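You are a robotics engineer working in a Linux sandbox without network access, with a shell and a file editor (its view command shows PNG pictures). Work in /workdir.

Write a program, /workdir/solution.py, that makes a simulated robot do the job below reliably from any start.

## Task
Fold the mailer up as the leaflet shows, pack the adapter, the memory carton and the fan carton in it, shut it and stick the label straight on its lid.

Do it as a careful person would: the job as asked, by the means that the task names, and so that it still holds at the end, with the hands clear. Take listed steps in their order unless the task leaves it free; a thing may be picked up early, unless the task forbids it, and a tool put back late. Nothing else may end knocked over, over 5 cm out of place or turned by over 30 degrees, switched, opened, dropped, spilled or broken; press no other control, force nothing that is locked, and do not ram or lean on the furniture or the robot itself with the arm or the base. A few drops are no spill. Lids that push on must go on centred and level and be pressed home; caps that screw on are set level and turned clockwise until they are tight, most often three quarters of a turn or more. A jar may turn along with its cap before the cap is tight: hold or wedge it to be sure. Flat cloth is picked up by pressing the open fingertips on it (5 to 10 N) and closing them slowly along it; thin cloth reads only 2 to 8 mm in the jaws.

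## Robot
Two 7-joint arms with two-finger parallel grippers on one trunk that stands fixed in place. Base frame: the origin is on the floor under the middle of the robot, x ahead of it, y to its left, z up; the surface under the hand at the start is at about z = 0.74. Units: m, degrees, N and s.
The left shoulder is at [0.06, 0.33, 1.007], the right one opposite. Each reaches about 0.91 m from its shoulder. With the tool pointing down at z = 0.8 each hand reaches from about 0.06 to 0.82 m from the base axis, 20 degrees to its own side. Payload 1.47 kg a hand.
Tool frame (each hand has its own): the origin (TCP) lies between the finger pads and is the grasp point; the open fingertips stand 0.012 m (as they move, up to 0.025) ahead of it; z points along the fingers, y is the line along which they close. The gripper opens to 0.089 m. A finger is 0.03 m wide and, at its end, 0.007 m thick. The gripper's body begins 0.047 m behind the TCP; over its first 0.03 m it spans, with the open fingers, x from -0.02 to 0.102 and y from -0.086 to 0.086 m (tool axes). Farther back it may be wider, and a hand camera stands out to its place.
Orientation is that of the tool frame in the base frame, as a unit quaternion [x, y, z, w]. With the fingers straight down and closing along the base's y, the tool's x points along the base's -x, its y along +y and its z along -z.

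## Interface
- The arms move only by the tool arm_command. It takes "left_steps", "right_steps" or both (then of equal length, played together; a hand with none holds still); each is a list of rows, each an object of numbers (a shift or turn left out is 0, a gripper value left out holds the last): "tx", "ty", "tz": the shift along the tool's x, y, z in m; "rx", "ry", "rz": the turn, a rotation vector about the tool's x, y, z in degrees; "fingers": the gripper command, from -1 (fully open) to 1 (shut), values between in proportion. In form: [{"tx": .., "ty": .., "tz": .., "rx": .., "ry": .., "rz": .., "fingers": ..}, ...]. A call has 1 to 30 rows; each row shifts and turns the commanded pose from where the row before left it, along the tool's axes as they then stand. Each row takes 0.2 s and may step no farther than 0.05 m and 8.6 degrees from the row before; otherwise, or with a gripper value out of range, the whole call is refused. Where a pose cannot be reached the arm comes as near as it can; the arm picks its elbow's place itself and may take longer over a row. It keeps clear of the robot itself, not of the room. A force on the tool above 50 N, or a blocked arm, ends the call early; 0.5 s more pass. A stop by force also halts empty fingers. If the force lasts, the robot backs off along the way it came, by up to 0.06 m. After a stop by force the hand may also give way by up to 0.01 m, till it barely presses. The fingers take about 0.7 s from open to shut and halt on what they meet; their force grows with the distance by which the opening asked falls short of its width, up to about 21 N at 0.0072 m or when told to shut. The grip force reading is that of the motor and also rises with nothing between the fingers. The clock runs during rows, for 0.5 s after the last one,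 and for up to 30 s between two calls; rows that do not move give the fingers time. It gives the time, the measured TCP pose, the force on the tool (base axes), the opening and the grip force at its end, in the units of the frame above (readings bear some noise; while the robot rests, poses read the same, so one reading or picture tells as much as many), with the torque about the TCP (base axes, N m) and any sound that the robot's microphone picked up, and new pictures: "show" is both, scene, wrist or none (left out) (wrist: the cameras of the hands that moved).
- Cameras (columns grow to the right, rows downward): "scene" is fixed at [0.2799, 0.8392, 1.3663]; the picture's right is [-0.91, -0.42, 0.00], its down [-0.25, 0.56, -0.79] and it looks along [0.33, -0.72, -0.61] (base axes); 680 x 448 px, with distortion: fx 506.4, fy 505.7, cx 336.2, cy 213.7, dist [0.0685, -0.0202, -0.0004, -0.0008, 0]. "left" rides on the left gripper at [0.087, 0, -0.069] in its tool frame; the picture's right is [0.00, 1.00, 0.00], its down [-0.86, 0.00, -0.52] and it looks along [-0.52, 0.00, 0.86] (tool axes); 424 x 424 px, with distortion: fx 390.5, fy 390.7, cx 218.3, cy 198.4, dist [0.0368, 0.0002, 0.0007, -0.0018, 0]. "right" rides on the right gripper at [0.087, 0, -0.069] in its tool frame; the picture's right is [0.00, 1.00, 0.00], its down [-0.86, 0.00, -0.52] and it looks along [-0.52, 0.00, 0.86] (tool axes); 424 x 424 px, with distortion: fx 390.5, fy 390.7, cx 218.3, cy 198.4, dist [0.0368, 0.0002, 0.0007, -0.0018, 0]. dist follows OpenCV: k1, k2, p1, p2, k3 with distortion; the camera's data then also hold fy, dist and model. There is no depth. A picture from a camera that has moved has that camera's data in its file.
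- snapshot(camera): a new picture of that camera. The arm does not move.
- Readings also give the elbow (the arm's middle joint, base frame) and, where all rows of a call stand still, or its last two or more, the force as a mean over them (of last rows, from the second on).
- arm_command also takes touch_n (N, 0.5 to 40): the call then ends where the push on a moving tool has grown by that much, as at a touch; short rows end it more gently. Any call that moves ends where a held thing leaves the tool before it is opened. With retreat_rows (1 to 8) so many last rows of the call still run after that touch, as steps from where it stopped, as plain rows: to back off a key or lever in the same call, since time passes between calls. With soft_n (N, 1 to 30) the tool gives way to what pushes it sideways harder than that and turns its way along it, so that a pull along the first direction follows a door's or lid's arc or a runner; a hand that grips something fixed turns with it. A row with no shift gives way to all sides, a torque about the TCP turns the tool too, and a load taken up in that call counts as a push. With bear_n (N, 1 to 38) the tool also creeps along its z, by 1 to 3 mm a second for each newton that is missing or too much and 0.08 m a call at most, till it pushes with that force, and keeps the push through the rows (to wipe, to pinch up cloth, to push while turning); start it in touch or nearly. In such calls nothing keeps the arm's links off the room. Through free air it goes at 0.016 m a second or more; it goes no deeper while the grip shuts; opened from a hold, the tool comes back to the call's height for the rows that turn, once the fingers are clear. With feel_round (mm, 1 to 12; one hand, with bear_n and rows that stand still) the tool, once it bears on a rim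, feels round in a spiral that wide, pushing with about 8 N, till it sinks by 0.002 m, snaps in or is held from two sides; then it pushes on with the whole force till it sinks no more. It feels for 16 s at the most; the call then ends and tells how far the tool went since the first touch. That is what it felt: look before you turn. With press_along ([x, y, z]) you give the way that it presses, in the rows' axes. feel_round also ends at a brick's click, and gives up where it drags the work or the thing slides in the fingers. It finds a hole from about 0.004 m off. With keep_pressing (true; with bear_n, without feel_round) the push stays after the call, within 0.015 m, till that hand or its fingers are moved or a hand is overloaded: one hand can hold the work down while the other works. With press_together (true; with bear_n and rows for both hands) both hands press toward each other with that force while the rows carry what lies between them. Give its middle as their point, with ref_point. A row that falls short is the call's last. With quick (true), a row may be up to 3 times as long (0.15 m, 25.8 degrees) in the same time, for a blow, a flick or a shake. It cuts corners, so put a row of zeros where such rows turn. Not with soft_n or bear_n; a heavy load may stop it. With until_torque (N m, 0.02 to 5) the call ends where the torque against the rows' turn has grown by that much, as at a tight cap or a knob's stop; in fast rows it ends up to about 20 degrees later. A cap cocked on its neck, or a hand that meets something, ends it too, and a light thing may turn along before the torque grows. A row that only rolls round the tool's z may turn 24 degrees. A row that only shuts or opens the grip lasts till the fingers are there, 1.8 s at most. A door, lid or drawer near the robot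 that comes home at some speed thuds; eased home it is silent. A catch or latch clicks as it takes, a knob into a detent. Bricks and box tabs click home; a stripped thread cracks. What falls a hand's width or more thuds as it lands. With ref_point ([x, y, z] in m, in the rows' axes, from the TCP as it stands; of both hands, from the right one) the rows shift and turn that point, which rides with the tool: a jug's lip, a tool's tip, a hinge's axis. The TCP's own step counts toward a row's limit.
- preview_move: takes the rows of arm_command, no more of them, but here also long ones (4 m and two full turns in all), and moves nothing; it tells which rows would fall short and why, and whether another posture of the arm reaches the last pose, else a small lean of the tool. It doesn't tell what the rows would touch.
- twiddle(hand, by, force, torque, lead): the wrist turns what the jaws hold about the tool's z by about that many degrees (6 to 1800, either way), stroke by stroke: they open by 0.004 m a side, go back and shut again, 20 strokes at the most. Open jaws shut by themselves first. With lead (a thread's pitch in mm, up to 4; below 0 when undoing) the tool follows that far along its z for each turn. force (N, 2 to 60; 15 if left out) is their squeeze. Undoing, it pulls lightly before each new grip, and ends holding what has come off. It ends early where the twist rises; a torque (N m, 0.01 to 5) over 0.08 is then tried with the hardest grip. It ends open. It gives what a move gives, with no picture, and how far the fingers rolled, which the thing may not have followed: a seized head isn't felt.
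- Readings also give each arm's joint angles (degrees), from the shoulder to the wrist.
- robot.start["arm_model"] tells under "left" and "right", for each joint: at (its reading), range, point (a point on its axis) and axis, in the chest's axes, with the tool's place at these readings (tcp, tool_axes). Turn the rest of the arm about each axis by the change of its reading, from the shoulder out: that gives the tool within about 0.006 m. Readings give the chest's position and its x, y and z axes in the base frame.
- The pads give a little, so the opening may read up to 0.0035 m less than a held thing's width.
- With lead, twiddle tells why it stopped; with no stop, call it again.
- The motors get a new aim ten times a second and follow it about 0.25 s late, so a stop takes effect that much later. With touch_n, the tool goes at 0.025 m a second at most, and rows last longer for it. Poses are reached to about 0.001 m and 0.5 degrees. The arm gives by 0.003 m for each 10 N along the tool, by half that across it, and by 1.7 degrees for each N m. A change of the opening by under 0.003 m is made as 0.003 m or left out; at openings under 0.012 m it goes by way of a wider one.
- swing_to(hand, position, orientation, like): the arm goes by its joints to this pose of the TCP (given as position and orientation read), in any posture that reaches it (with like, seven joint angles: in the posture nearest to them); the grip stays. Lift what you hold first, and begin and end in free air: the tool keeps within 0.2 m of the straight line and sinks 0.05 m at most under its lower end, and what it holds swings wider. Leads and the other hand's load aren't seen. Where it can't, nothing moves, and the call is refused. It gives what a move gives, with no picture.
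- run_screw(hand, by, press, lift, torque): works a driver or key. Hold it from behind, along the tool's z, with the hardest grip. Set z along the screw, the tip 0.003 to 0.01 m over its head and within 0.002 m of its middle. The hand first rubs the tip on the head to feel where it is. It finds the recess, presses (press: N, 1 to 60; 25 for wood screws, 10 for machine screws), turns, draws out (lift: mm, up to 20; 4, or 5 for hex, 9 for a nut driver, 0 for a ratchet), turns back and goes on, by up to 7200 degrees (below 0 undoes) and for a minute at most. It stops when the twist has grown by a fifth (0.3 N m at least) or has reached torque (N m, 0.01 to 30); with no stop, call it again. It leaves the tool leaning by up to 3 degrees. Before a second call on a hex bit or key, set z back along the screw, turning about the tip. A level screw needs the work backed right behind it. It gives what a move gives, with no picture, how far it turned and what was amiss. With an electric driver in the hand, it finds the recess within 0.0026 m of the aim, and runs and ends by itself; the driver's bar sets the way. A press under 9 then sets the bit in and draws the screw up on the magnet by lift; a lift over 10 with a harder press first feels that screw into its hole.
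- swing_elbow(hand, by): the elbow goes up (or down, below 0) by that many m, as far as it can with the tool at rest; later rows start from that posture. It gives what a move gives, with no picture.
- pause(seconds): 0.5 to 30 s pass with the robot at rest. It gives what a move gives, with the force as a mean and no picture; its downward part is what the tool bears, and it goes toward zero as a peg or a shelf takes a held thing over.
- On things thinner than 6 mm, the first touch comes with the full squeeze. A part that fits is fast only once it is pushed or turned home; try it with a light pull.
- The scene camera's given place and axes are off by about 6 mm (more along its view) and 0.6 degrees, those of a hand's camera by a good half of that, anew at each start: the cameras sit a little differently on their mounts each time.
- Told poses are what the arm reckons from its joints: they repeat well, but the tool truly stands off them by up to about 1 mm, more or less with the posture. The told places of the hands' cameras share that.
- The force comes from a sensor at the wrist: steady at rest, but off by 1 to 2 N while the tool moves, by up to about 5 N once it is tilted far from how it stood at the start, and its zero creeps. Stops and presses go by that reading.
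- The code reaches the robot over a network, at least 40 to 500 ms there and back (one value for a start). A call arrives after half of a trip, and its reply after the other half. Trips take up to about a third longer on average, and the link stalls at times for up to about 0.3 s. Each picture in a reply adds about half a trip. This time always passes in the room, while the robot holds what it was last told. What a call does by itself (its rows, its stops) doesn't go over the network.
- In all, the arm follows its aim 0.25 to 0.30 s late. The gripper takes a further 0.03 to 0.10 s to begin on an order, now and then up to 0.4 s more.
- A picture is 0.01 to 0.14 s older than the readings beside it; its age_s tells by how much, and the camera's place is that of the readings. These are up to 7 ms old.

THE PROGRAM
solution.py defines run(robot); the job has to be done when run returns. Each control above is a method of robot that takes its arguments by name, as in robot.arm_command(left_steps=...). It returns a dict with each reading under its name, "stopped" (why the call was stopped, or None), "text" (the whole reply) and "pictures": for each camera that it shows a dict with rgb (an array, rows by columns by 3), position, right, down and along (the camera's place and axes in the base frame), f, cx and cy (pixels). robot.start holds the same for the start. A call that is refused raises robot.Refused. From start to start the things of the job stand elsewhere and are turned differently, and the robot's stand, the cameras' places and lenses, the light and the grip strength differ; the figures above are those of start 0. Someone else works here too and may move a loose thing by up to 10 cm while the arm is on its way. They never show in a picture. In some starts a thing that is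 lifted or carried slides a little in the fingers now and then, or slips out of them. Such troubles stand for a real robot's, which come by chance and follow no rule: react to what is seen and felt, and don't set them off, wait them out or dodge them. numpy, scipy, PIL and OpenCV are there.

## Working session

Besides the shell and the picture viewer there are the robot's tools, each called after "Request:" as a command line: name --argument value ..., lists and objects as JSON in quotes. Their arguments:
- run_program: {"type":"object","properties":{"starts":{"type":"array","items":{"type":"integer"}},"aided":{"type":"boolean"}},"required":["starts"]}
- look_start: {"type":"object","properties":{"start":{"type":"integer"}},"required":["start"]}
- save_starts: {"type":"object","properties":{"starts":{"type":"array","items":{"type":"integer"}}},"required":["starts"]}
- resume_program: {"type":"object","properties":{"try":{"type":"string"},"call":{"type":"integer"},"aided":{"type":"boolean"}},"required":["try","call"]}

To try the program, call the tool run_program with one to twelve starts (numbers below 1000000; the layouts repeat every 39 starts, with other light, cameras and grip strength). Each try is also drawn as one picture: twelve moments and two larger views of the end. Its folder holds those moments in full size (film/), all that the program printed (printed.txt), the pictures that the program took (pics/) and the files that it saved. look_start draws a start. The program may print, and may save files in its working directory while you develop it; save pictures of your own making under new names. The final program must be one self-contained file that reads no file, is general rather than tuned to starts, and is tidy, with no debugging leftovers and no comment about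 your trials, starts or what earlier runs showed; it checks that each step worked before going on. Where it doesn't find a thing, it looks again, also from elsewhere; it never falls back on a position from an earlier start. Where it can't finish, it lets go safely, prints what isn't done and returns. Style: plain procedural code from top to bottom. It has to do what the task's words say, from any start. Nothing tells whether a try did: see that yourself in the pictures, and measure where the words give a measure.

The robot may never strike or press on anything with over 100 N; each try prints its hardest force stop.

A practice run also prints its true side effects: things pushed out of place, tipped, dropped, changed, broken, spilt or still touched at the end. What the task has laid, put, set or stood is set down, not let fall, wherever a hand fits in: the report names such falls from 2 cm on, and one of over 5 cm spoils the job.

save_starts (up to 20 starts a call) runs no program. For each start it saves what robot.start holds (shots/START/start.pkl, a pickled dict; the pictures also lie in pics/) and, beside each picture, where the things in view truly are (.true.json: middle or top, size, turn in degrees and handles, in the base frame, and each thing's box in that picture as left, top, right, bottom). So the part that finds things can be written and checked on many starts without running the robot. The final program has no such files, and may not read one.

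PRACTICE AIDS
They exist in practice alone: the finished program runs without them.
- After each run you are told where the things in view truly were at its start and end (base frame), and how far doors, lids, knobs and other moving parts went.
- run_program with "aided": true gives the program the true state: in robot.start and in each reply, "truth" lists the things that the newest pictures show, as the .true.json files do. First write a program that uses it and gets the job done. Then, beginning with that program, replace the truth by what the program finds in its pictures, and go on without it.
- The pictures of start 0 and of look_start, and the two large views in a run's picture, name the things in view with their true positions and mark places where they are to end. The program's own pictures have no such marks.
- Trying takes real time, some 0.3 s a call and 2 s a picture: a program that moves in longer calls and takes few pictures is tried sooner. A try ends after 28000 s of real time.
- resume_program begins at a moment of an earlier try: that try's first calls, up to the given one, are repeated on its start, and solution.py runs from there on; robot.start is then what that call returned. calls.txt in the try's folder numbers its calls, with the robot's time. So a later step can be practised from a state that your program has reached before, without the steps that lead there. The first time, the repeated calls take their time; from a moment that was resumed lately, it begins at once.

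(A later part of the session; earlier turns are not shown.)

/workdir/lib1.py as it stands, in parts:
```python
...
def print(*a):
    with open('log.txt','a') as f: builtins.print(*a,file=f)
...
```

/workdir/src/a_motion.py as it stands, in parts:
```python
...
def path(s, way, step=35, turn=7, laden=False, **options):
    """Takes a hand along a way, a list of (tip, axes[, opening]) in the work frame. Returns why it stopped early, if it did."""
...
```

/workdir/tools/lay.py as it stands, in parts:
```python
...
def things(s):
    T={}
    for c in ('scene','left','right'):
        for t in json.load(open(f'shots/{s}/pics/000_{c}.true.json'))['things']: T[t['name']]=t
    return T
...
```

```bash
cd /workdir && ls . src tools && cat mk lg && cat src/a_motion.py src/dbg.py
```

```text
.:
kin.py
lg
lib0.py
lib1.py
mk
pics
r1.py
runs
shots
solution.py
src
src_bak1
start0
tools
v

src:
a_motion.py
c_fold.py
d_pack.py
dbg.py
e_lid.py

tools:
arms.py
geo.py
grip.py
ik.pkl
lay.py
mont.py
pv.py
rect.py
s2.py
sheet.py
summ.py
topv.py
zero.py
#!/bin/bash
# usage: ./mk run_file
cd /workdir; cat src/a_motion.py src/dbg.py $(ls src/[b-y]_*.py) $1 > solution.py; python3 -c "import ast;ast.parse(open('solution.py').read())"
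#!/bin/bash
d=$(ls -d /workdir/runs/* | tail -${2:-1} | head -1); cat $d/log.txt | tr -s ' ' | sed 's/\. / /g;s/\.\]/]/g;s/\[ /[/g' | cut -c1-260 | tail -${1:-60}
import re

import cv2
import numpy as np
from scipy.spatial.transform import Rotation

X, Y, Z = np.eye(3)
HAND = {-1: 'left', 1: 'right'}
TIP = 24.2                                  # shut fingertips ahead of the TCP, mm
LINKS = np.array([[0, 0, 0], [0, 0, 293], [52.5, 0, 0], [-77.5, 0, 342.5], [0, 0, 0], [-76, 0, 97], [0, 0, 149.8 + TIP]])
LOW = np.radians([-175, -116, -175, -3, -175, -95, -175])
HIGH = np.radians([175, 118, 175, 181, 175, 178, 175])

state = {}


class Trouble(Exception):
    """A step did not work."""


def vec(*a):
    return np.array(a, float)


def unit(v):
    return np.asarray(v, float) / np.linalg.norm(v)


def cos(a):
    return np.cos(np.radians(a))


def sin(a):
    return np.sin(np.radians(a))


def rot(axis, degrees):
    return cv2.Rodrigues(unit(axis) * np.radians(degrees))[0]


def rotvec(R):
    return Rotation.from_matrix(R).as_rotvec()


def ori(z, x):
    """Tool axes with the fingers along z and the camera as near x as can be."""
    z = unit(z)
    x = unit(x - z * np.dot(x, z))
    return np.stack([x, np.cross(z, x), z], 1)


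def span(a, b, step):
    """Even steps from a (left out) to b."""
    return np.linspace(a, b, max(1, int(np.ceil(abs(b - a) / step))) + 1)[1:]


def shortening(width):
    """How far the fingertips stand behind their shut place at this opening."""
    return 54.26 - np.sqrt(55 ** 2 - (width / 2 - 9) ** 2)


def to_base(t, R):
    origin, axes = state['frame']
    return origin + axes @ t, axes @ R


def to_work(p, R):
    origin, axes = state['frame']
    return (p - origin) @ axes, axes.T @ R


def measured(s):
    R = Rotation.from_quat(state['reply'][HAND[s] + '_orientation']).as_matrix()
    return 1000 * np.array(state['reply'][HAND[s] + '_position']) + TIP * R[:, 2], R


def aim(s):
    return to_work(*state['aim'][s])


def tip(s):
    return to_work(*measured(s))[0]


def force(s):
    return np.array(state['reply'][HAND[s] + '_contact_force']) @ state['frame'][1]


def width(s):
    return 1000 * state['reply'][HAND[s] + '_width']


def joints(s):
    return np.radians(state['reply'][HAND[s] + '_joint angles'])


def forward(s, q):
    """Fingertip place, tool axes, Jacobian and joint places of an arm."""
    R, p, places, axes = np.eye(3), vec(60, -330 * s, 1007), [], []
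    for j in range(7):
        places.append(p)
        c, n = np.cos(q[j]), np.sin(q[j])
        if j % 2:
            axes.append(R[:, 1])
            R = R @ np.array([[c, 0, n], [0, 1, 0], [-n, 0, c]])
        else:
            axes.append(s * R[:, 2])
            R = R @ np.array([[c, -s * n, 0], [s * n, c, 0], [0, 0, 1]])
        p = p + R @ LINKS[j]
    places, axes = np.array(places), np.array(axes)
    return p, R * [-1, -1, 1], np.vstack([np.cross(axes, p - places).T, 300 * axes.T]), places


def inverse(s, p1, R1, q, tries=40):
    for _ in range(tries):
        p, R, J, _ = forward(s, q)
        e = np.r_[p1 - p, 300 * cv2.Rodrigues(R1 @ R.T)[0].ravel()]
        if e @ e < 1:
            return q
        d = J.T @ np.linalg.solve(J @ J.T + (10 + 0.3 * e @ e) * np.eye(6), e)
        q = np.clip(q + d * min(1, 0.4 / abs(d).max()), LOW + 0.05, HIGH - 0.05)
    return None


def between(a, b, k):
    return a[0] + (b[0] - a[0]) * k, a[1] @ cv2.Rodrigues(rotvec(a[1].T @ b[1]) * k)[0]


def steps_needed(a, b, step, turn):
    angle = np.degrees(np.linalg.norm(rotvec(a[1].T @ b[1])))
    return max(1, int(np.ceil(max(np.linalg.norm(b[0] - a[0]) / step, angle / turn) - 1e-6)))


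def awkwardness(s, q):
    """Grows near joint limits, with a low elbow, a stretched or folded arm and a flipped wrist."""
    places = forward(s, q)[3]
    near = np.maximum(0, 0.6 - np.minimum(q - LOW, HIGH - q)) / 0.3
    return (near @ near + (max(0, 0.95 - q[3]) / 0.2) ** 2 + (1300 - places[3][2]) / 60
            + 2 * (q[5] < 0) + (max(0, 0.45 - abs(q[5])) / 0.2) ** 2 + abs(q[2]) / 3 + max(0, 900 - places[5][2]) / 40)


def posture_for(s, way):
    """The joint angles at the first pose from which the arm follows the whole way best."""
    way = [to_base(*w[:2]) for w in way]
    dense = [between(a, b, k) for a, b in zip(way, way[1:]) for k in span(0, 1, 1 / steps_needed(a, b, 30, 6))]
    bearing = s * np.degrees(np.arctan2(way[0][0][1] + 330 * s, way[0][0][0] - 60))
    best = (np.inf, None)
    for swivel, wrist, pitch in ((0, 0, 70), (-35, 0, 70), (35, 0, 70), (0, 70, 50), (0, -70, 50), (0, 120, -40), (0, -120, -40)):
        for roll in (-90, 90):
            q = first = inverse(s, *way[0], np.radians([bearing - swivel, 15, swivel, 110, wrist, pitch, roll]))
            worst = np.inf if q is None else awkwardness(s, q)
            for pose in dense:
                if worst >= best[0]:
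                    break
                q = inverse(s, *pose, q, 12)
                worst = np.inf if q is None else max(worst, awkwardness(s, q))
            if worst < best[0]:
                best = (worst, first)
    return best


def row(a, b):
    shift = a[1].T @ (b[0] - a[0] - TIP * (b[1][:, 2] - a[1][:, 2])) / 1000
    out = dict(zip(('tx', 'ty', 'tz', 'rx', 'ry', 'rz'), map(float, np.r_[shift, np.degrees(rotvec(a[1].T @ b[1]))])))
    if len(b) > 2 and b[2] is not None:
        out['fingers'] = float(np.clip(1 - b[2] / 44.45, -1, 1))
    return out


def path(s, way, step=35, turn=7, laden=False, **options):
    """Takes a hand along a way, a list of (tip, axes[, opening]) in the work frame. Returns why it stopped early, if it did."""
    poses = [state['aim'][s]]
    for pose in way:
        ends = poses[-1], to_base(*pose[:2])
        poses += [(*between(*ends, k), *pose[2:]) for k in span(0, 1, 1 / steps_needed(*ends, step, turn))]
    poses = poses[1:]
    while poses:
        rows = [row(a, b) for a, b in zip([state['aim'][s]] + poses, poses[:30])]
        reply = state['reply'] = state['robot'].arm_command(**{HAND[s] + '_steps': rows}, **options)
        stopped, short = reply['stopped'], 'short' in reply['text']
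        state['aim'][s] = measured(s) if stopped or short else poses[len(rows) - 1][:2]
        trace([s])
        if short:
            raise Trouble('an arm fell short of its aim')
        if stopped and 'left the tool' in stopped and not laden:
            rest = poses[int(re.search(r'row (\d+)', stopped).group(1)) - 1:]
            return path(s, [(*to_work(*pose[:2]), *pose[2:]) for pose in rest], step, turn, **options)
        if stopped:
            return stopped
        poses = poses[30:]
    return None


def go(s, t, R=None, opening=None, **options):
    return path(s, [(t, aim(s)[1] if R is None else R, opening)], **options)


def grip(s, opening):
    state['reply'] = state['robot'].arm_command(**{HAND[s] + '_steps': [{'fingers': float(np.clip(1 - opening / 44.45, -1, 1))}]})
    trace([s])
    return width(s)


def pause(seconds):
    state['reply'] = state['robot'].pause(seconds=seconds)


def swing(s, t, R, q):
    p, R = to_base(t, R)
    state['reply'] = state['robot'].swing_to(hand=HAND[s], position=((p - TIP * R[:, 2]) / 1000).tolist(),
                                             orientation=Rotation.from_matrix(R).as_quat().tolist(), like=np.degrees(q).tolist())
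    state['aim'][s] = (p, R)


def hover(s):
    return vec(230 * s, -40, 300)


def park(s):
    go(s, aim(s)[0] * [1, 1, 0] + [0, 0, max(aim(s)[0][2], 200)], step=45)
    go(s, hover(s), step=45)


def enter(s, way, opening):
    """Brings a parked hand to the start of a way, in a posture that suits all of it."""
    cost, q = posture_for(s, [(hover(s), way[0][1])] + way)
    if q is None:
        raise Trouble('out of reach')
    log('enter', s, 'cost %.1f' % cost, np.degrees(q))
    swing(s, hover(s), way[0][1], q)
    go(s, way[0][0], opening=opening, step=45)


def pin(s, t, R, opening, push):
    """Presses the card at t down with the fingertips and keeps pressing."""
    z = R[:, 2]
    t = t + z * shortening(opening)
    enter(s, [(t - 70 * z, R), (t, R)], opening)
    go(s, t + 8 * Z)
    if not go(s, t - 15 * Z, touch_n=4):
        raise Trouble('felt no card under the fingers')
    state['reply'] = state['robot'].arm_command(**{HAND[s] + '_steps': [{}] * 6}, bear_n=push, keep_pressing=True,
                                                press_along=(-Z @ R).tolist())
    trace([s])
    state['aim'][s] = measured(s)


def withdraw(s, distance=70):
    t, R = aim(s)
    for _ in range(3):
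        if not go(s, t - distance * R[:, 2]):
            break
    state['aim'][s] = measured(s)


np.set_printoptions(precision=1, suppress=True, linewidth=200)
DBG={'n':0,'v':0,'ang':{}}
def log(*a):
    with open('log.txt','a') as f: print(*a,file=f)
def trace(ways):
    r=state['reply']
    for s in ways:
        e=tip(s)-aim(s)[0];f=force(s)
        if DBG['v'] or abs(f).max()>6 or abs(e).max()>4 or r.get('heard'):
            log(HAND[s][0],tip(s).round(),*(('e',e) if abs(e).max()>1.5 else ()),'F',f,'w%.1f'%width(s),r.get('heard') or '')
    if r['stopped'] and 'changed by as much' not in r['stopped']: log('   STOP',r['stopped'][:200])
    if 'short' in r['text']: log('   SHORT',[l for l in r['text'].split('\n') if 'short' in l],[np.degrees(joints(s)) for s in ways])
def truth(cams=('scene',),tag='',save=True):
    T={};ims=[]
    for cam in cams:
        r=state['robot'].snapshot(camera=cam)
        for t in r.get('truth',[]): T[t['name']]=t
        ims.append(cv2.resize(r['pictures'][cam]['rgb'][...,::-1],(644 if cam=='scene' else 424,424)))
    if save:
        DBG['n']+=1;cv2.imwrite(f"s{DBG['n']:02d}_{tag}.png",np.hstack(ims))
    o=[]
    for n,t in T.items():
        if 'now' in t:
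            DBG['ang'][n[7:]]=t['now']
            if (abs(t['now'])>=1.5 or n[7:] in('lid','back wall','front wall')) and not(DBG.get('lid') and 'wing' not in n and n.split()[1] in('left','right')):o.append(''.join(w[0] for w in n.split()[1:]).upper()+'=%.0f'%t['now'])
    m=T.get('mailer')
    log('  #',DBG['n'],tag,' '.join(sorted(o)),*((to_work(1000*np.array(m['centre']),np.eye(3))[0].round(),m['yaw'],m['tilt']) if m else ()),'t%.0f'%state['reply']['clock'])
    return T
def true_frame(T):
    m=T['mailer'];state['frame']=(vec(1000*m['centre'][0],1000*m['centre'][1],740),rot(Z,m['yaw']))
class Count:
    def __init__(me,r): me.r=r;me.n=0;me.start=r.start;me.Refused=r.Refused if hasattr(r,'Refused') else Exception
    def __getattr__(me,k):
        def f(**kw):
            out=getattr(me.r,k)(**kw);me.n+=1;return out
        return f
def mark(name): log('==',name,'after call',state['robot'].n,'t%.0f'%state['reply']['clock'])
def init(robot,n0=0):
    state.update(robot=Count(robot),reply=robot.start,frame=(vec(0,0,740),np.eye(3)))
    state['robot'].n=n0
    state['aim']={s:measured(s) for s in HAND}
    T={t['name']:t for t in robot.start.get('truth',[])}
    if 'mailer' in T: true_frame(T)
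    return T
ALL=('scene','left','right')
def true_item(T,name):
    m=T[name];p=1000*np.array(m['centre']);p[2]=1000*m['foot_top_z'][1]
    t,R=to_work(p,rot(Z,m['yaw']));return t,R[:,0]
def show_items(T):
    for n in ('adapter','memory carton','fan carton','label'):
        if n in T:
            t,a=true_item(T,n);log('   ',n,t,'yaw %.0f'%np.degrees(np.arctan2(a[1],a[0])),'tilt',T[n]['tilt'])
```

```bash
cd /workdir && cat src/c_fold.py src/d_pack.py src/e_lid.py; cat r1.py
```

```text
FRONT, BACK = vec(0, -59, 1.5), vec(0, 59, 1.5)


def fore(angle):
    """Direction of a panel that is hinged at its back and raised by this angle."""
    return vec(0, -cos(angle), sin(angle))


def aft(angle):
    """Direction of a panel that is hinged at its front and raised by this angle."""
    return vec(0, cos(angle), sin(angle))


def crease_walls(s):
    """Lifts the base by the overhanging front wall to crease the back wall, then folds the front wall."""
    side = vec(45 * s, 0, 0)

    def tool(angle):
        return ori(-fore(angle) - 0.3 * s * X, -s * X)

    def under(angle):
        edge = side + BACK + 180.5 * fore(angle)
        return edge - fore(55) * (12 + angle / 3 + shortening(50)) + 25 * fore(145), tool(55)

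    def pinched(base, wall):
        return side + BACK + 118 * fore(base) + 30 * fore(wall), tool(wall)

    start = under(-0.5)[0]
    lead_in = [(start + [0, -20, 120], tool(55)), (start + [0, -20, 0], tool(55)), (start, tool(55))]
    lift = [under(a) for a in span(0, 46, 3)]
    over = [pinched(a, a) for a in span(55, 95, 5)]
    down = [pinched(a, max(a, 70)) for a in span(95, 0, 5)]
    fold = [pinched(0, a) for a in np.r_[span(70, 130, 5), span(130, 69, 7)]]
    pin(-s, vec(-20 * s, 90, 8), ori(vec(0.5 * s, -0.27, -1), Y), 0, 25)
    enter(s, lead_in + lift + over + down + fold, 50)
    path(s, lead_in[1:] + lift, step=20)
    go(s, *pinched(55, 55))
    grip(s, 0)
    path(s, over)
    truth(tag='over')
    withdraw(-s)
    park(-s)
    path(s, down + fold)
    grip(s, 40)
    withdraw(s)
    park(s)


def overbend_back(s, top):
    """Sweeps the lid forward from behind, then presses the back wall well over, so that it stays upright."""
    def at(angle, r):
        R = ori(rot(X, -np.interp(angle, [105, 150], [0, 22])) @ -Z, Y)
        corner = BACK + 236 * aft(angle) - 28 * Z if angle < 90 else BACK + r * aft(angle) + 1.5 * aft(angle - 90)
        return vec(30 * s, 0, 0) + corner + 16 * R[:, 0], R

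    def behind(y, z):
        return vec(30 * s, y, z), ori(-Z, Y)

    sweep = [behind(280, 260)] + [at(a, 208) for a in span(28, 138, 3)]
    back = [at(a, 208) for a in span(138, 62, 5)] + [behind(220, 170), behind(220, 54)]
    press = [at(a, 54) for a in span(100, 160, 5)]
    pin(-s, vec(-185 * s, 0, 3), ori(vec(s * sin(22), 0, -cos(22)), -s * X), 80, 25)
    enter(s, sweep + back + press, 0)
    path(s, sweep)
    pause(1)
    path(s, back)
    truth(ALL,'rest',False)
    path(s, press, step=15)
    for deep in (top - 10, top - 4, top):
        path(s, [at(135, 54), at(150, 54), at(deep, 54)], step=6)
        pause(2)
        truth(ALL,'top',False)
    path(s, press[::-2] + [behind(150, 54), behind(150, 280)])
    park(s)
    withdraw(-s)
    park(-s)


def leaning(s, out, near, camera):
    """Tool axes with the wrist tipped out to its own side and toward the robot by these angles."""
    return ori(rot(X, near) @ vec(-s * sin(out), 0, -cos(out)), camera)


def standoff(n, R):
    """How far from the middle of a panel with normal n the shut fingertips stand when they touch it."""
    a, b, c = n @ R
    return 1.5 + 16 * abs(a) + max(6.5 * abs(b), 12.5 * abs(b) + 10 * c)


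def hold_front(s, rest, low=33):
    """Pinches the front wall and stands it upright."""
    def at(angle):
        return vec(43 * s, 0, 0) + FRONT + low * fore(angle), ori(-fore(angle) - 0.55 * s * X, s * X)

    t, R = at(rest)
    way = [(t - 70 * R[:, 2], R), (t, R)]
    enter(s, way + [at(90)], 36)
    path(s, way)
    grip(s, 0)
    path(s, [at(a) for a in span(rest, 90, 4)])


def let_go(s):
    grip(s, 30)
    withdraw(s)
    park(s)


def fold_ear(s, end, top=160):
    """Turns an ear in and presses it nearly flat to its wall; end is 1 at the back and -1 at the front."""
    def at(angle):
        out = np.interp(angle, [60, 160], [35, 15]) if end > 0 else 20
        near = np.interp(angle, [5, 45, 70], [0, 20, 30]) if end > 0 else 0
        R = leaning(s, out, near, s * X)
        along, n = vec(s * cos(angle), -end * sin(angle), 0), vec(s * sin(angle), end * cos(angle), 0)
        return vec(90 * s, 60 * end, 21) + np.interp(angle, [0, 60], [46, 36]) * along + standoff(n, R) * n, R

    t, R = at(0)
    t = t + (55 if end > 0 else 14) * end * Y
    lead_in = [(t - 200 * R[:, 2], R), (t, R)]
    sweep = [at(a) for a in np.r_[0, span(0, top, 6)]]
    if end > 0:
        enter(s, lead_in + sweep, 0)
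    path(s, lead_in)
    path(s, sweep)
    pause(3)
    path(s, [at(a) for a in span(top, 70, 10)])
    go(s, aim(s)[0] + [20 * s, -20 * (end > 0), 110])


def nudge_back(s):
    """Pushes the back wall upright again by its lid."""
    R = leaning(s, 20, 0, s * X)
    path(s, [(vec(s * x, y, z), R) for x, y, z in ((180, 0, 130), (180, 135, 130), (120, 135, 125), (120, 90, 125))])
    go(s, vec(120 * s, 76, 125), step=3)
    go(s, vec(120 * s, 100, 125), step=8)
    go(s, vec(180 * s, 100, 200))


def carry(s, origin, yaw):
    """Slides the mailer, which this hand holds, to a new place."""
    t, R = aim(s)
    go(s, t + 2 * Z)
    state['frame'] = (origin, rot(Z, yaw))
    path(s, [(t + 2 * Z, R), (t, R)], step=12, turn=3)


def roll_side(s, pivot):
    """Raises a side wall, rolls the inner wall over the ears and squeezes it home. The other hand holds the mailer."""
    def flat(x, z):
        return vec(s * x, 0, z)

    def turned(angle):
        return flat(cos(angle), sin(angle))

    hinge, row_y, tipped = flat(93.2, 1.5), -20 * Y, 12.5

    def raising(angle):
        R, n = leaning(s, np.interp(angle, [50, 90], [48, 35]), 22, Y), turned(max(angle, 40) - 90)
        return row_y + hinge + 137 * turned(angle) - 24 * turned(max(angle, 40)) + standoff(n, R) * n, R

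    def rolling(angle):
        R, n = leaning(s, np.interp(angle, [0, 60], [35, 0]), 22, Y), turned(angle)
        point = row_y + flat(93.2, 64.6) + 6.8 * turned(90 + angle / 2) + np.interp(angle, [85, 155], [41, 55]) * turned(90 + angle)
        if angle <= 50:
            return point + standoff(n, R) * n, R, 0
        leading = point + (1.5 + 16 * abs(n @ R[:, 0]) + 3.25 * abs(n[0])) * n
        opening = (91.5 + np.interp(angle, [90, 130], [14, 0]) - s * leading[0]) * min(1, (angle - 50) / 30)
        leading[2] = max(leading[2], 19)
        return leading + flat(opening / 2 + 3.25, 0) + shortening(opening) * R[:, 2], R, opening

    far = flat(-pivot, 0)
    held = aim(-s)
    tip_up = rot(Y, -s * tipped)
    start, R = raising(25)
    lead_in = [(start + flat(35, 130), R), (start + flat(35, 6), R), (start + flat(15, 0), R), (start, R)]
    up = [raising(a) for a in span(25, 90, 4)]
    over = [rolling(a) for a in span(0, 180, 5)]
    enter(s, lead_in + up + over, 0)
    go(-s, far + tip_up @ (held[0] - far), tip_up @ held[1], turn=3)
    path(s, lead_in[1:], step=20)
    go(-s, *held, turn=3)
    path(s, up)
    path(s, over, step=5)
    for _ in range(5):
        if grip(s, 0) < 11:
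            break
        grip(s, 22)
    else:
        raise Trouble('the tabs do not go into their slots')
    grip(s, 30)
    go(s, row_y + flat(88, 88))
    grip(s, 0)
    go(s, row_y + flat(88, 62), touch_n=10)
    log(state['reply'].get('heard'), tip(s))
    park(s)


ITEMS = {'adapter': (88, 44, 24), 'memory carton': (78, 40, 17), 'fan carton': (54, 54, 18)}
FLOOR, BITE = 3, 9


def radial(s, t):
    """Level direction from the shoulder to t."""
    return unit((t - to_work(vec(60, -330 * s, 1007), np.eye(3))[0]) * [1, 1, 0])


def spin(s, t, camera):
    """How far a camera direction is turned from the arm's own; the wrist cannot pass 180 degrees."""
    r = radial(s, t)
    return np.degrees(np.arctan2(np.cross(r, camera)[2], r @ camera))


def upright(s, t, turn):
    return t, ori(-Z, rot(Z, turn) @ radial(s, t))


def pack(name, centre, along, set_at, push_to, drop=0):
    """Carries an item into the box and slides it to the left. centre is the middle of its top, along its long axis."""
    s = -1
    _, wide, high = ITEMS[name]
    level = ori(-Z, -Y)
    inside = vec(set_at, 0, FLOOR + high + drop) - (BITE + shortening(wide)) * Z
    last = spin(s, inside, -Y)
    t = centre - (BITE + shortening(wide)) * Z
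    first = min((spin(s, t, sign * along) for sign in (1, -1)), key=lambda a: abs(a - last) + 360 * (abs(a) > 160))
    aside, front = vec(min(t[0], -250), t[1], 100), vec(-250, -30, 100)
    way = [upright(s, t + 90 * Z, first), upright(s, t, first), upright(s, t * [1, 1, 0] + 100 * Z, first),
           upright(s, aside, (2 * first + last) / 3), upright(s, (aside + front) / 2, (first + 2 * last) / 3), upright(s, front, last),
           (vec(set_at, -15, 100), level), (inside * [1, 1, 0] + 85 * Z, level), (inside, level)]
    enter(s, way, wide + 18)
    path(s, way[1:2], step=20)
    grip(s, wide - 4)
    log('grip', width(s), state['reply']['left_grasp_force'])
    path(s, way[2:7], step=30)
    log('grip', width(s), state['reply']['left_grasp_force'], force(s))
    path(s, way[7:], step=15)
    grip(s, wide + 6)
    go(s, inside * [1, 1, 0] + 45 * Z, step=15)
    if push_to is not None:
        beside = set_at + wide / 2 + 22
        grip(s, 0)
        path(s, [(vec(beside, 0, 45), level), (vec(beside, 0, 9), level)], step=15)
        go(s, vec(push_to + wide / 2 + 12.5, 0, 9), step=5)
        go(s, vec(push_to + wide / 2 + 20, 0, 12), step=5)
    path(s, [(aim(s)[0] * [1, 1, 0] + 80 * Z, level), (vec(0, -25, 130), level)])
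    truth(('left',), tag='in')
    path(s, [upright(s, vec(-230, -40, 250), last)], step=45)


LID = vec(0, 59, 64.3)


def ahead(angle):
    """Direction of a panel that has tipped forward from upright by this angle."""
    return fore(90 - angle)


def bend_flap(s, top=130):
    """Pinches the end of the tuck flap and rolls it well over."""
    def way_for(sign):
        return [(LID + 114.7 * Z + 42 * ahead(a) + 64 * s * X, ori(-s * X, sign * ahead(a))) for a in np.r_[0, span(0, top, 6)]]

    way = min((way_for(sign) for sign in (1, -1)), key=lambda w: posture_for(s, w)[0])
    t, R = way[0]
    enter(s, [(t + 70 * s * X, R)] + way, 50)
    go(s, t)
    grip(s, 0)
    log('w', width(s))
    path(s, way)
    pause(3)
    truth(ALL, 'flap')
    path(s, way[:12:-1])
    grip(s, 24)
    go(s, aim(s)[0] + 100 * s * X)
    park(s)


def bend_wing(s, top=166):
    """Pushes a wing round with one finger and squeezes it toward the lid, which the other finger backs."""
    R = leaning(s, 70, 0, Z)

    def at(angle):
        along, n = vec(s * cos(angle), -sin(angle), 0), vec(s * sin(angle), cos(angle), 0)
        pad = vec(82 * s, 59, 126) + 36 * along + (1.5 + 16 * abs(n @ R[:, 0])) * n + np.interp(angle, [0, 45, 90], [12.5, 7, 0]) * Y
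        opening = max(0, np.interp(angle, [60, 100], [66, 60.5]) - pad[1])
        return pad + opening / 2 * Y + shortening(opening) * R[:, 2], R, opening

    t = at(0)[0] + 25 * Y
    way = [(t + [70 * s, 0, 50], R), (t, R)] + [at(a) for a in np.r_[0, span(0, top, 5)]]
    enter(s, way, 0)
    path(s, way)
    pause(3)
    log('w', width(s), way[-1][2], state['reply'][HAND[s] + '_grasp_force'])
    truth(ALL, 'wing')
    path(s, [at(a) for a in span(top, 75, 10)])
    go(s, aim(s)[0] + [70 * s, 0, 30])
    park(s)


def shut_lid(s):
    """Straddles the lid's front fold, pinches the flap in behind the front wall and presses the lid home."""
    reach = 26

    def at(lid, tilt, opening):
        R = ori(ahead(180 + tilt), s * X)
        rear = 20 * s * X + LID + (114.7 - reach) * ahead(lid) + 1.5 * ahead(lid - 90)
        return rear + opening / 2 * ahead(90 + tilt) + shortening(opening) * R[:, 2], R, opening

    def pinching(lid, flap):
        return at(lid, lid + flap / 2 - 90, 2 * reach * cos(flap / 2) + 3 * sin(flap / 2) - 1)

    t, R, _ = at(0, 0, 88)
    lead_in = [(t + [0, 12, 90], R), (t + [0, 12, 10], R)]
    tipping = [at(a, 0, 88) for a in span(0, 50, 4)] + [at(50, 0, 68)]
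    tucking = [pinching(50, a) for a in span(80, 118, 4)] + [pinching(a, np.interp(a, [66, 76], [118, 108])) for a in span(50, 76, 3)]
    pressing = [at(77, 33, 44), at(80, 15, 50)] + [at(a, 0, 56) for a in span(80, 89, 3)]
    pin(-s, vec(-94 * s, -39, 67), leaning(-s, 22, 0, -s * X), 14, 18)
    enter(s, lead_in + tipping + tucking + pressing, 88)
    path(s, lead_in + tipping + tucking[:10])
    withdraw(-s, 90)
    park(-s)
    truth(ALL, 'tipped', False)
    path(s, tucking[10:])
    truth(ALL, 'tucked', False)
    path(s, pressing, touch_n=20)
    truth(ALL, 'pressed', False)
    go(s, aim(s)[0] - 10 * Z, touch_n=12)
    pause(2)
    truth(ALL, 'home', False)
    go(s, aim(s)[0] + 50 * Z, step=10)
    truth(ALL, 'free', False)
    park(s)
def run(robot):
    init(robot,34);state['frame']=(vec(695,-173,740),rot(Z,-103));DBG['lid']=1;DBG['v']=0
    def see(tag,save=False):
        T=truth(('right',),tag,save);log(tag,state['reply']['clock'],tip(1).round(),force(1),state['reply']['right_torque'],width(1),[(to_work(1000*np.array(T[k]['centre']),np.eye(3))[0].round(),T[k]['yaw'],T[k]['tilt']) for k in ('label','label feeder') if k in T])
    try:
        def at(a,L): return vec(38,-15+L,75)+(17+L)*fore(a),ori(aft(-a),X)
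        path(1,[at(a,0) for a in span(20,60,5)])
        for L in (0,6,8,10,11,12,13,14,15,16,18,20,24):
            path(1,[at(60,L)],step=3);see('L%d'%L)
    except Trouble as e: log('TROUBLE',e)
```

View /workdir/start0/pics/000_scene.png

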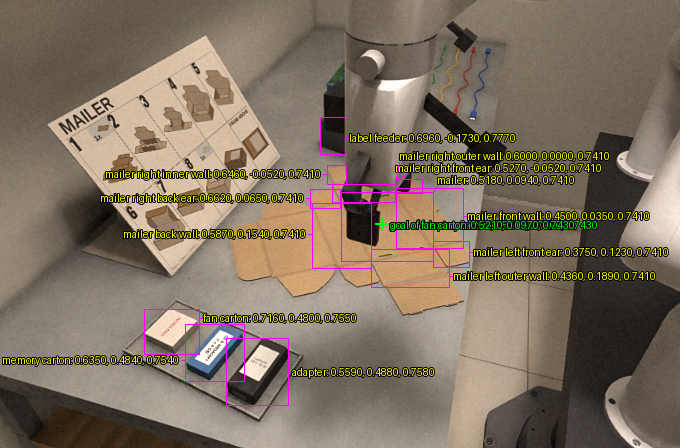

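```bash
cd /workdir && cat tools/lay.py tools/rect.py tools/sheet.py tools/pv.py; ls runs | tail -20; ls shots/0 shots/0/pics; cat shots/0/pics/*scene*true.json | head -c 3000
```

```text
import json,numpy as np,cv2
def R(a): a=np.radians(a);return np.array([[np.cos(a),-np.sin(a)],[np.sin(a),np.cos(a)]])
def things(s):
    T={}
    for c in ('scene','left','right'):
        for t in json.load(open(f'shots/{s}/pics/000_{c}.true.json'))['things']: T[t['name']]=t
    return T
if __name__=='__main__':
    tiles=[]
    for s in range(39):
        T=things(s);im=np.full((200,290,3),255,np.uint8)
        def px(P): P=np.array(P);return np.stack([145-P[:,1]*200,200-P[:,0]*200],1).astype(np.int32)
        def box(t,col,sz=None,off=(0,0)):
            w,h=sz or t['size'][:2];P=(np.array([[-w,-h],[w,-h],[w,h],[-w,h]])/2+off)@R(t['yaw']).T+t['centre'][:2];cv2.fillPoly(im,[px(P)],col)
        m=T.get('mailer')
        if m:
            for sz,off in (((.456,.12),(0,0)),((.292,.24),(0,0)),((.164,.41),(0,.09)),((.272,.08),(0,.185))): box(m,(110,160,210),sz,off)
        for n,c in (('grey work tray',(170,170,170)),('label feeder',(60,60,60)),('label',(200,220,220)),('adapter',(0,0,0)),('memory carton',(255,0,0)),('fan carton',(0,0,255))):
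            if n in T: box(T[n],c)
        for y in (.33,-.33): cv2.circle(im,tuple(px([[.06,y]])[0].tolist()),4,(0,0,0),-1)
        cv2.line(im,(0,100),(290,100),(200,255,200));cv2.line(im,(145,0),(145,200),(200,255,200))
        cv2.putText(im,str(s),(3,15),0,.5,(0,0,255));cv2.rectangle(im,(0,0),(289,199),(0,0,0));tiles.append(im)
    tiles+=[tiles[0]*0]*3
    cv2.imwrite('v/b.png',np.vstack([np.hstack(tiles[i:i+6]) for i in range(0,42,6)]))
import pickle,numpy as np,cv2
def project(pic,P):
    d=P-pic['position']; x=d@pic['right'];y=d@pic['down'];z=d@pic['along']
    x=x/z;y=y/z;k1,k2,p1,p2,k3=pic['dist'];r=x*x+y*y;g=1+k1*r+k2*r*r+k3*r**3
    return np.stack([pic['f']*(x*g+2*p1*x*y+p2*(r+2*x*x))+pic['cx'],pic['fy']*(y*g+p1*(r+2*y*y)+2*p2*x*y)+pic['cy']],-1)
if __name__=='__main__':
    c=np.array([0.421,0.153,0.743]);y=np.radians(-80.2)
    R=np.array([[np.cos(y),-np.sin(y),0],[np.sin(y),np.cos(y),0],[0,0,1]])
    k=3
    X,Y=np.meshgrid(np.arange(-250*k,250*k)/k,np.arange(310*k,-140*k,-1)/k)
    P=c+np.stack([X,Y,0*X],-1)/1000@R.T
    out=np.zeros(X.shape+(3,),np.uint8);best=np.full(X.shape,1e9)
    for i in range(4):
        pic=pickle.load(open(f'runs/004_start6/top{i}.pkl','rb'))
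        uv=project(pic,P).astype(np.float32)
        im=cv2.remap(pic['rgb'][...,::-1],uv[...,0],uv[...,1],cv2.INTER_CUBIC)
        d=np.hypot(uv[...,0]-212,uv[...,1]-170); d[(uv[...,1]>275)&(abs(uv[...,0]-215)>140)]=1e9;d[(uv<1).any(-1)|(uv>422).any(-1)]=1e9
        m=d<best;out[m]=im[m];best[m]=d[m]
    o2=out.copy()
    for x in range(-250,250,10): cv2.line(o2,((x+250)*k,0),((x+250)*k,2000),(255,0,0) if x%50 else (0,0,255),1)
    for y in range(-140,310,10): cv2.line(o2,(0,(310-y)*k),(2000,(310-y)*k),(255,0,0) if y%50 else (0,0,255),1)
    out=cv2.addWeighted(out,.8,o2,.2,0)
    for x in range(-250,250,50): cv2.putText(out,str(x),((x+250)*k,15),0,.5,(255,255,255))
    for y in range(-100,310,50): cv2.putText(out,str(y),(0,(310-y)*k),0,.5,(255,255,255))
    cv2.imwrite('v/a.png',out)
import sys,glob,cv2,numpy as np,os
d=sys.argv[1] if len(sys.argv)>1 and sys.argv[1]!='-' else sorted(glob.glob('runs/*'))[-1]
fs=sorted(glob.glob(d+'/s[0-9]*.png'))
if len(sys.argv)>2: fs=fs[eval('slice('+sys.argv[2]+')')]
cols=int(sys.argv[3]) if len(sys.argv)>3 else 3
ims=[]
for f in fs:
    im=cv2.imread(f);im=cv2.resize(im,None,fx=380/im.shape[0],fy=380/im.shape[0],interpolation=cv2.INTER_AREA)
    im=(255*(im/255.)**.8).astype(np.uint8)
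    cv2.putText(im,os.path.basename(f)[:-4],(5,20),0,.6,(0,255,255),2);ims.append(im)
W=max(i.shape[1] for i in ims);ims=[np.pad(i,((0,0),(0,W-i.shape[1]),(0,0))) for i in ims]
while len(ims)%cols: ims.append(ims[0]*0)
cv2.imwrite('v/a.png',np.vstack([np.hstack(ims[i:i+cols]) for i in range(0,len(ims),cols)]))
import sys,glob,cv2,numpy as np,os
# pv.py run cols name name ...
d=sorted(glob.glob('runs/*'))[-1] if sys.argv[1]=='-' else glob.glob('runs/'+sys.argv[1]+'*')[0]
cols=int(sys.argv[2]);ims=[]
for n in sys.argv[3:]:
    for f in sorted(glob.glob(d+'/pics/'+n+'*.png')):
        im=cv2.imread(f)
        if im.shape[1]>500: im=im[:,int(os.environ.get('X0',60)):][:,:448]
        im=cv2.resize(im,(400,400),interpolation=cv2.INTER_AREA);im=(255*(im/255.)**.75).astype(np.uint8)
        cv2.putText(im,os.path.basename(f)[:-4],(5,20),0,.6,(0,255,255),2);ims.append(im)
while len(ims)%cols: ims.append(ims[0]*0)
cv2.imwrite('v/a.png',np.vstack([np.hstack(ims[i:i+cols]) for i in range(0,len(ims),cols)]))
042_start6
043_start6
044_start6
045_start6
046_start6
047_start6
048_start6
049_start6
050_start6
051_start6
052_start6
053_start6
054_start6
055_start6
056_start6
057_start6
058_start6
059_start6
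060_start6
061_start6
shots/0:
pics
start.pkl

shots/0/pics:
000_left.json
000_left.png
000_left.true.json
000_right.json
000_right.png
000_right.true.json
000_scene.json
000_scene.png
000_scene.true.json
{"time_s": 0.0, "things": [{"name": "mailer", "centre": [0.518, 0.094, 0.741], "size": [0.186, 0.118, 0.003], "yaw": -49.0, "tilt": 0, "foot_top_z": [0.74, 0.743], "box": [341, 192, 433, 261]}, {"name": "adapter", "centre": [0.559, 0.488, 0.758], "size": [0.088, 0.044, 0.024], "yaw": 87.0, "tilt": 0, "foot_top_z": [0.746, 0.77], "box": [226, 338, 288, 405]}, {"name": "mailer inside", "top": [0.521, 0.097, 0.743], "size": [0.142, 0.091], "yaw": -49.0}, {"name": "memory carton", "centre": [0.635, 0.484, 0.754], "size": [0.078, 0.04, 0.017], "yaw": 87.0, "tilt": 0, "foot_top_z": [0.746, 0.763], "box": [185, 324, 244, 381]}, {"name": "fan carton", "centre": [0.716, 0.48, 0.755], "size": [0.054, 0.054, 0.018], "yaw": 87.0, "tilt": 0, "foot_top_z": [0.746, 0.764], "box": [144, 309, 199, 354]}, {"name": "label", "centre": [0.659, -0.167, 0.815], "size": [0.102, 0.092, 0.0], "yaw": -99.0, "tilt": 0, "foot_top_z": [0.814, 0.816]}, {"name": "mailer right front ear", "centre": [0.527, -0.052, 0.741], "handles": [[0.544, -0.065, 0.741]], "moves": "turns", "axis": [-0.75, -0.66, 0.0], "pivot": [0.508, -0.033, 0.741], "now": -0.0, "shut_open": [90.0, 0.0], "box": [395, 179, 422, 193]}, {"name": "mailer right outer wall", "centre": [0.6, 0.0, 0.741], "moves": "turns", "axis": [-0.75, -0.66, 0.0], "pivot": [0.58, 0.024, 0.741], "now": -0.0, "shut_open": [90.0, 0.0], "box": [332, 184, 395, 202]}, {"name": "mailer front wall", "centre": [0.45, 0.035, 0.741], "moves": "turns", "axis": [-0.66, 0.75, 0.0], "pivot": [0.474, 0.056, 0.741], "now": 0.0, "shut_open": [90.0, 0.0], "box": [396, 188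, 463, 248]}, {"name": "mailer right wall top", "centre": [0.623, -0.026, 0.741], "moves": "turns", "axis": [-0.75, -0.66, 0.0], "pivot": [0.621, -0.024, 0.741], "now": 0.0, "shut_open": [90.0, 0.0]}, {"name": "mailer right inner wall", "centre": [0.646, -0.052, 0.741], "handles": [[0.661, -0.07, 0.741]], "moves": "turns", "axis": [-0.75, -0.66, 0.0], "pivot": [0.625, -0.029, 0.741], "now": 0.0, "shut_open": [90.0, 0.0], "box": [327, 165, 346, 184]}, {"name": "mailer right back ear", "centre": [0.662, 0.065, 0.741], "handles": [[0.672, 0.047, 0.741]], "moves": "turns", "axis": [-0.75, -0.66, 0.0], "pivot": [0.646, 0.086, 0.741], "now": 0.0, "shut_open": [90.0, 0.0], "box": [310, 189, 340, 208]}, {"name": "mailer back wall", "centre": [0.587, 0.154, 0.741], "moves": "turns", "axis": [0.66, -0.75, 0.0], "pivot": [0.563, 0.133, 0.741], "now": -0.0, "shut_open": [90.0, 0.0], "box": [312, 203, 371, 268]}, {"name": "label feeder", "centre": [0.696, -0.173, 0.777], "size": [0.12, 0.118, 0.075], "yaw": -99.0, "tilt": 0, "foot_top_z": [0.74, 0.815], "box": [320, 117, 345, 154]}, {"name": "mailer left front ear", "centre": [0.375, 0.123, 0.741], "handles": [[0.364, 0.141, 0.741]], "moves": "turns", "axis": [0.75, 0.66, 0.0], "pivot": [0.39, 0.102, 0.741], "now": -0.0, "shut_open": [90.0, 0.0], "box": [433, 241, 469, 267]}, {"name": "mailer left outer wall", "centre": [0.436, 0.189, 0.741], 
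```

```bash
cd /workdir && python3 tools/lay.py && python3 - <<'E'
import sys;sys.path.insert(0,'tools')
from lay import *
for s in range(39):
    T=things(s)
    f=lambda n:('%4d %4d %4d'%(T[n]['centre'][0]*1000,T[n]['centre'][1]*1000,T[n]['yaw']) if n in T else '      -       ')
    print('%2d'%s,'|',f('mailer'),'|',f('memory carton'),'|',f('label'),'|',[ (n,f(n)) for n in T if 'leaf' in n or 'stand' in n])
print(set(n for s in range(39) for n in things(s)))
E
```

```text
 0 |  518   94  -49 |  635  484   87 |  659 -167  -99 | []
 1 |  487  -40  -63 |  649  245  -99 |  580 -322 -108 | []
 2 |  500 -113 -121 |  726  138    1 |  513 -477 -120 | []
 3 |  541 -109  -98 |  818  189 -111 |  658 -451 -110 | []
 4 |  440  252 -107 |  406  528  -69 |  504 -140  -74 | []
 5 |  549   51 -118 |  638  364  -82 |  666 -316  -84 | []
 6 |  421  153  -80 |  483  454   98 |  695 -173 -103 | []
 7 |  584   12  -89 |  770  370  105 |  737 -265  -72 | []
 8 |  554  133  -71 |  531  429  -88 |  732  -87  -85 | []
 9 |  559  122  -82 |  548  408   93 |  691 -186 -126 | []
10 |  546 -138 -115 |  607  210   90 |  613 -419 -115 | []
11 |  480   11  -96 |  724  338  -10 |  677 -213 -123 | []
12 |  489  167  -54 |  555  553  -91 |  715  -40  -93 | []
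13 |  484   35  -42 |  453  404  113 |  647 -245  -58 | []
14 |  601   29 -125 |  646  392  -75 |  691 -277  -89 | []
15 |  393  154  -54 |  369  506  127 |  616 -110  -68 | []
16 |  572 -240 -107 |  752   95 -102 |  601 -535  -81 | []
17 |  497  292  -82 |  541  639  -67 |  735   -6  -54 | []
18 |  553   25 -107 |  714  364  -89 |  685 -259 -108 | []
19 |  535  164  -91 |  605  514   77 |  696  -74  -76 | []
20 |  546  196  -60 |  653  480  113 |  635 -223  -58 | []
21 |  587  136  -85 |  641  427 -101 |  714 -157 -108 | []
22 |  452   66  -79 |  546  448   85 |  609 -184  -89 | []
23 |  484   30  -81 |  560  375  115 |  697 -238  -58 | []
24 |  494 -141 -111 |  517  157  100 |  448 -503 -100 | []
25 |  517  106  -93 |  495  446   92 |  719 -163  -87 | []
26 |  474  -84 -105 |  601  258   66 |  574 -378  -82 | []
27 |  540  110  -89 |  728  396  170 |  698 -144  -92 | []
28 |  434 -170 -115 |  597  148 -115 |  432 -432 -139 | []
29 |  579 -112  -96 |  661  250 -108 |  667 -339  -88 | []
30 |  554  178  -96 |  718  477 -137 |  783  -62  -77 | []
31 |  534 -151 -101 |  660  151   63 |  665 -487  -64 | []
32 |  598  130  -71 |  634  427   86 |  697 -188 -112 | []
33 |  492  -51 -108 |  692  279  114 |  578 -372  -65 | []
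34 |  454  103 -107 |  586  446   76 |  583 -227 -120 | []
35 |  515   -1  -88 |  534  332  -87 |  628 -253  -58 | []
36 |  434  -22 -100 |  495  269  -91 |  622 -268  -74 | []
37 |  521  -75  -57 |  474  282  -97 |  671 -315  -91 | []
38 |  506  102  -84 |  695  330  -97 |  563 -314  -62 | []
{'mailer right front ear', 'mailer', 'mailer left lid wing', 'mailer left back ear', 'label', 'mailer right wall top', 'mailer right back ear', 'mailer left front ear', 'mailer right inner wall', 'mailer back wall', 'mailer lid', 'adapter', 'mailer right outer wall', 'label feeder', 'fan carton', 'mailer left outer wall', 'grey work tray', 'mailer left inner wall', 'mailer right lid wing', 'memory carton', 'mailer left wall top', 'mailer front wall', 'mailer inside'}
```

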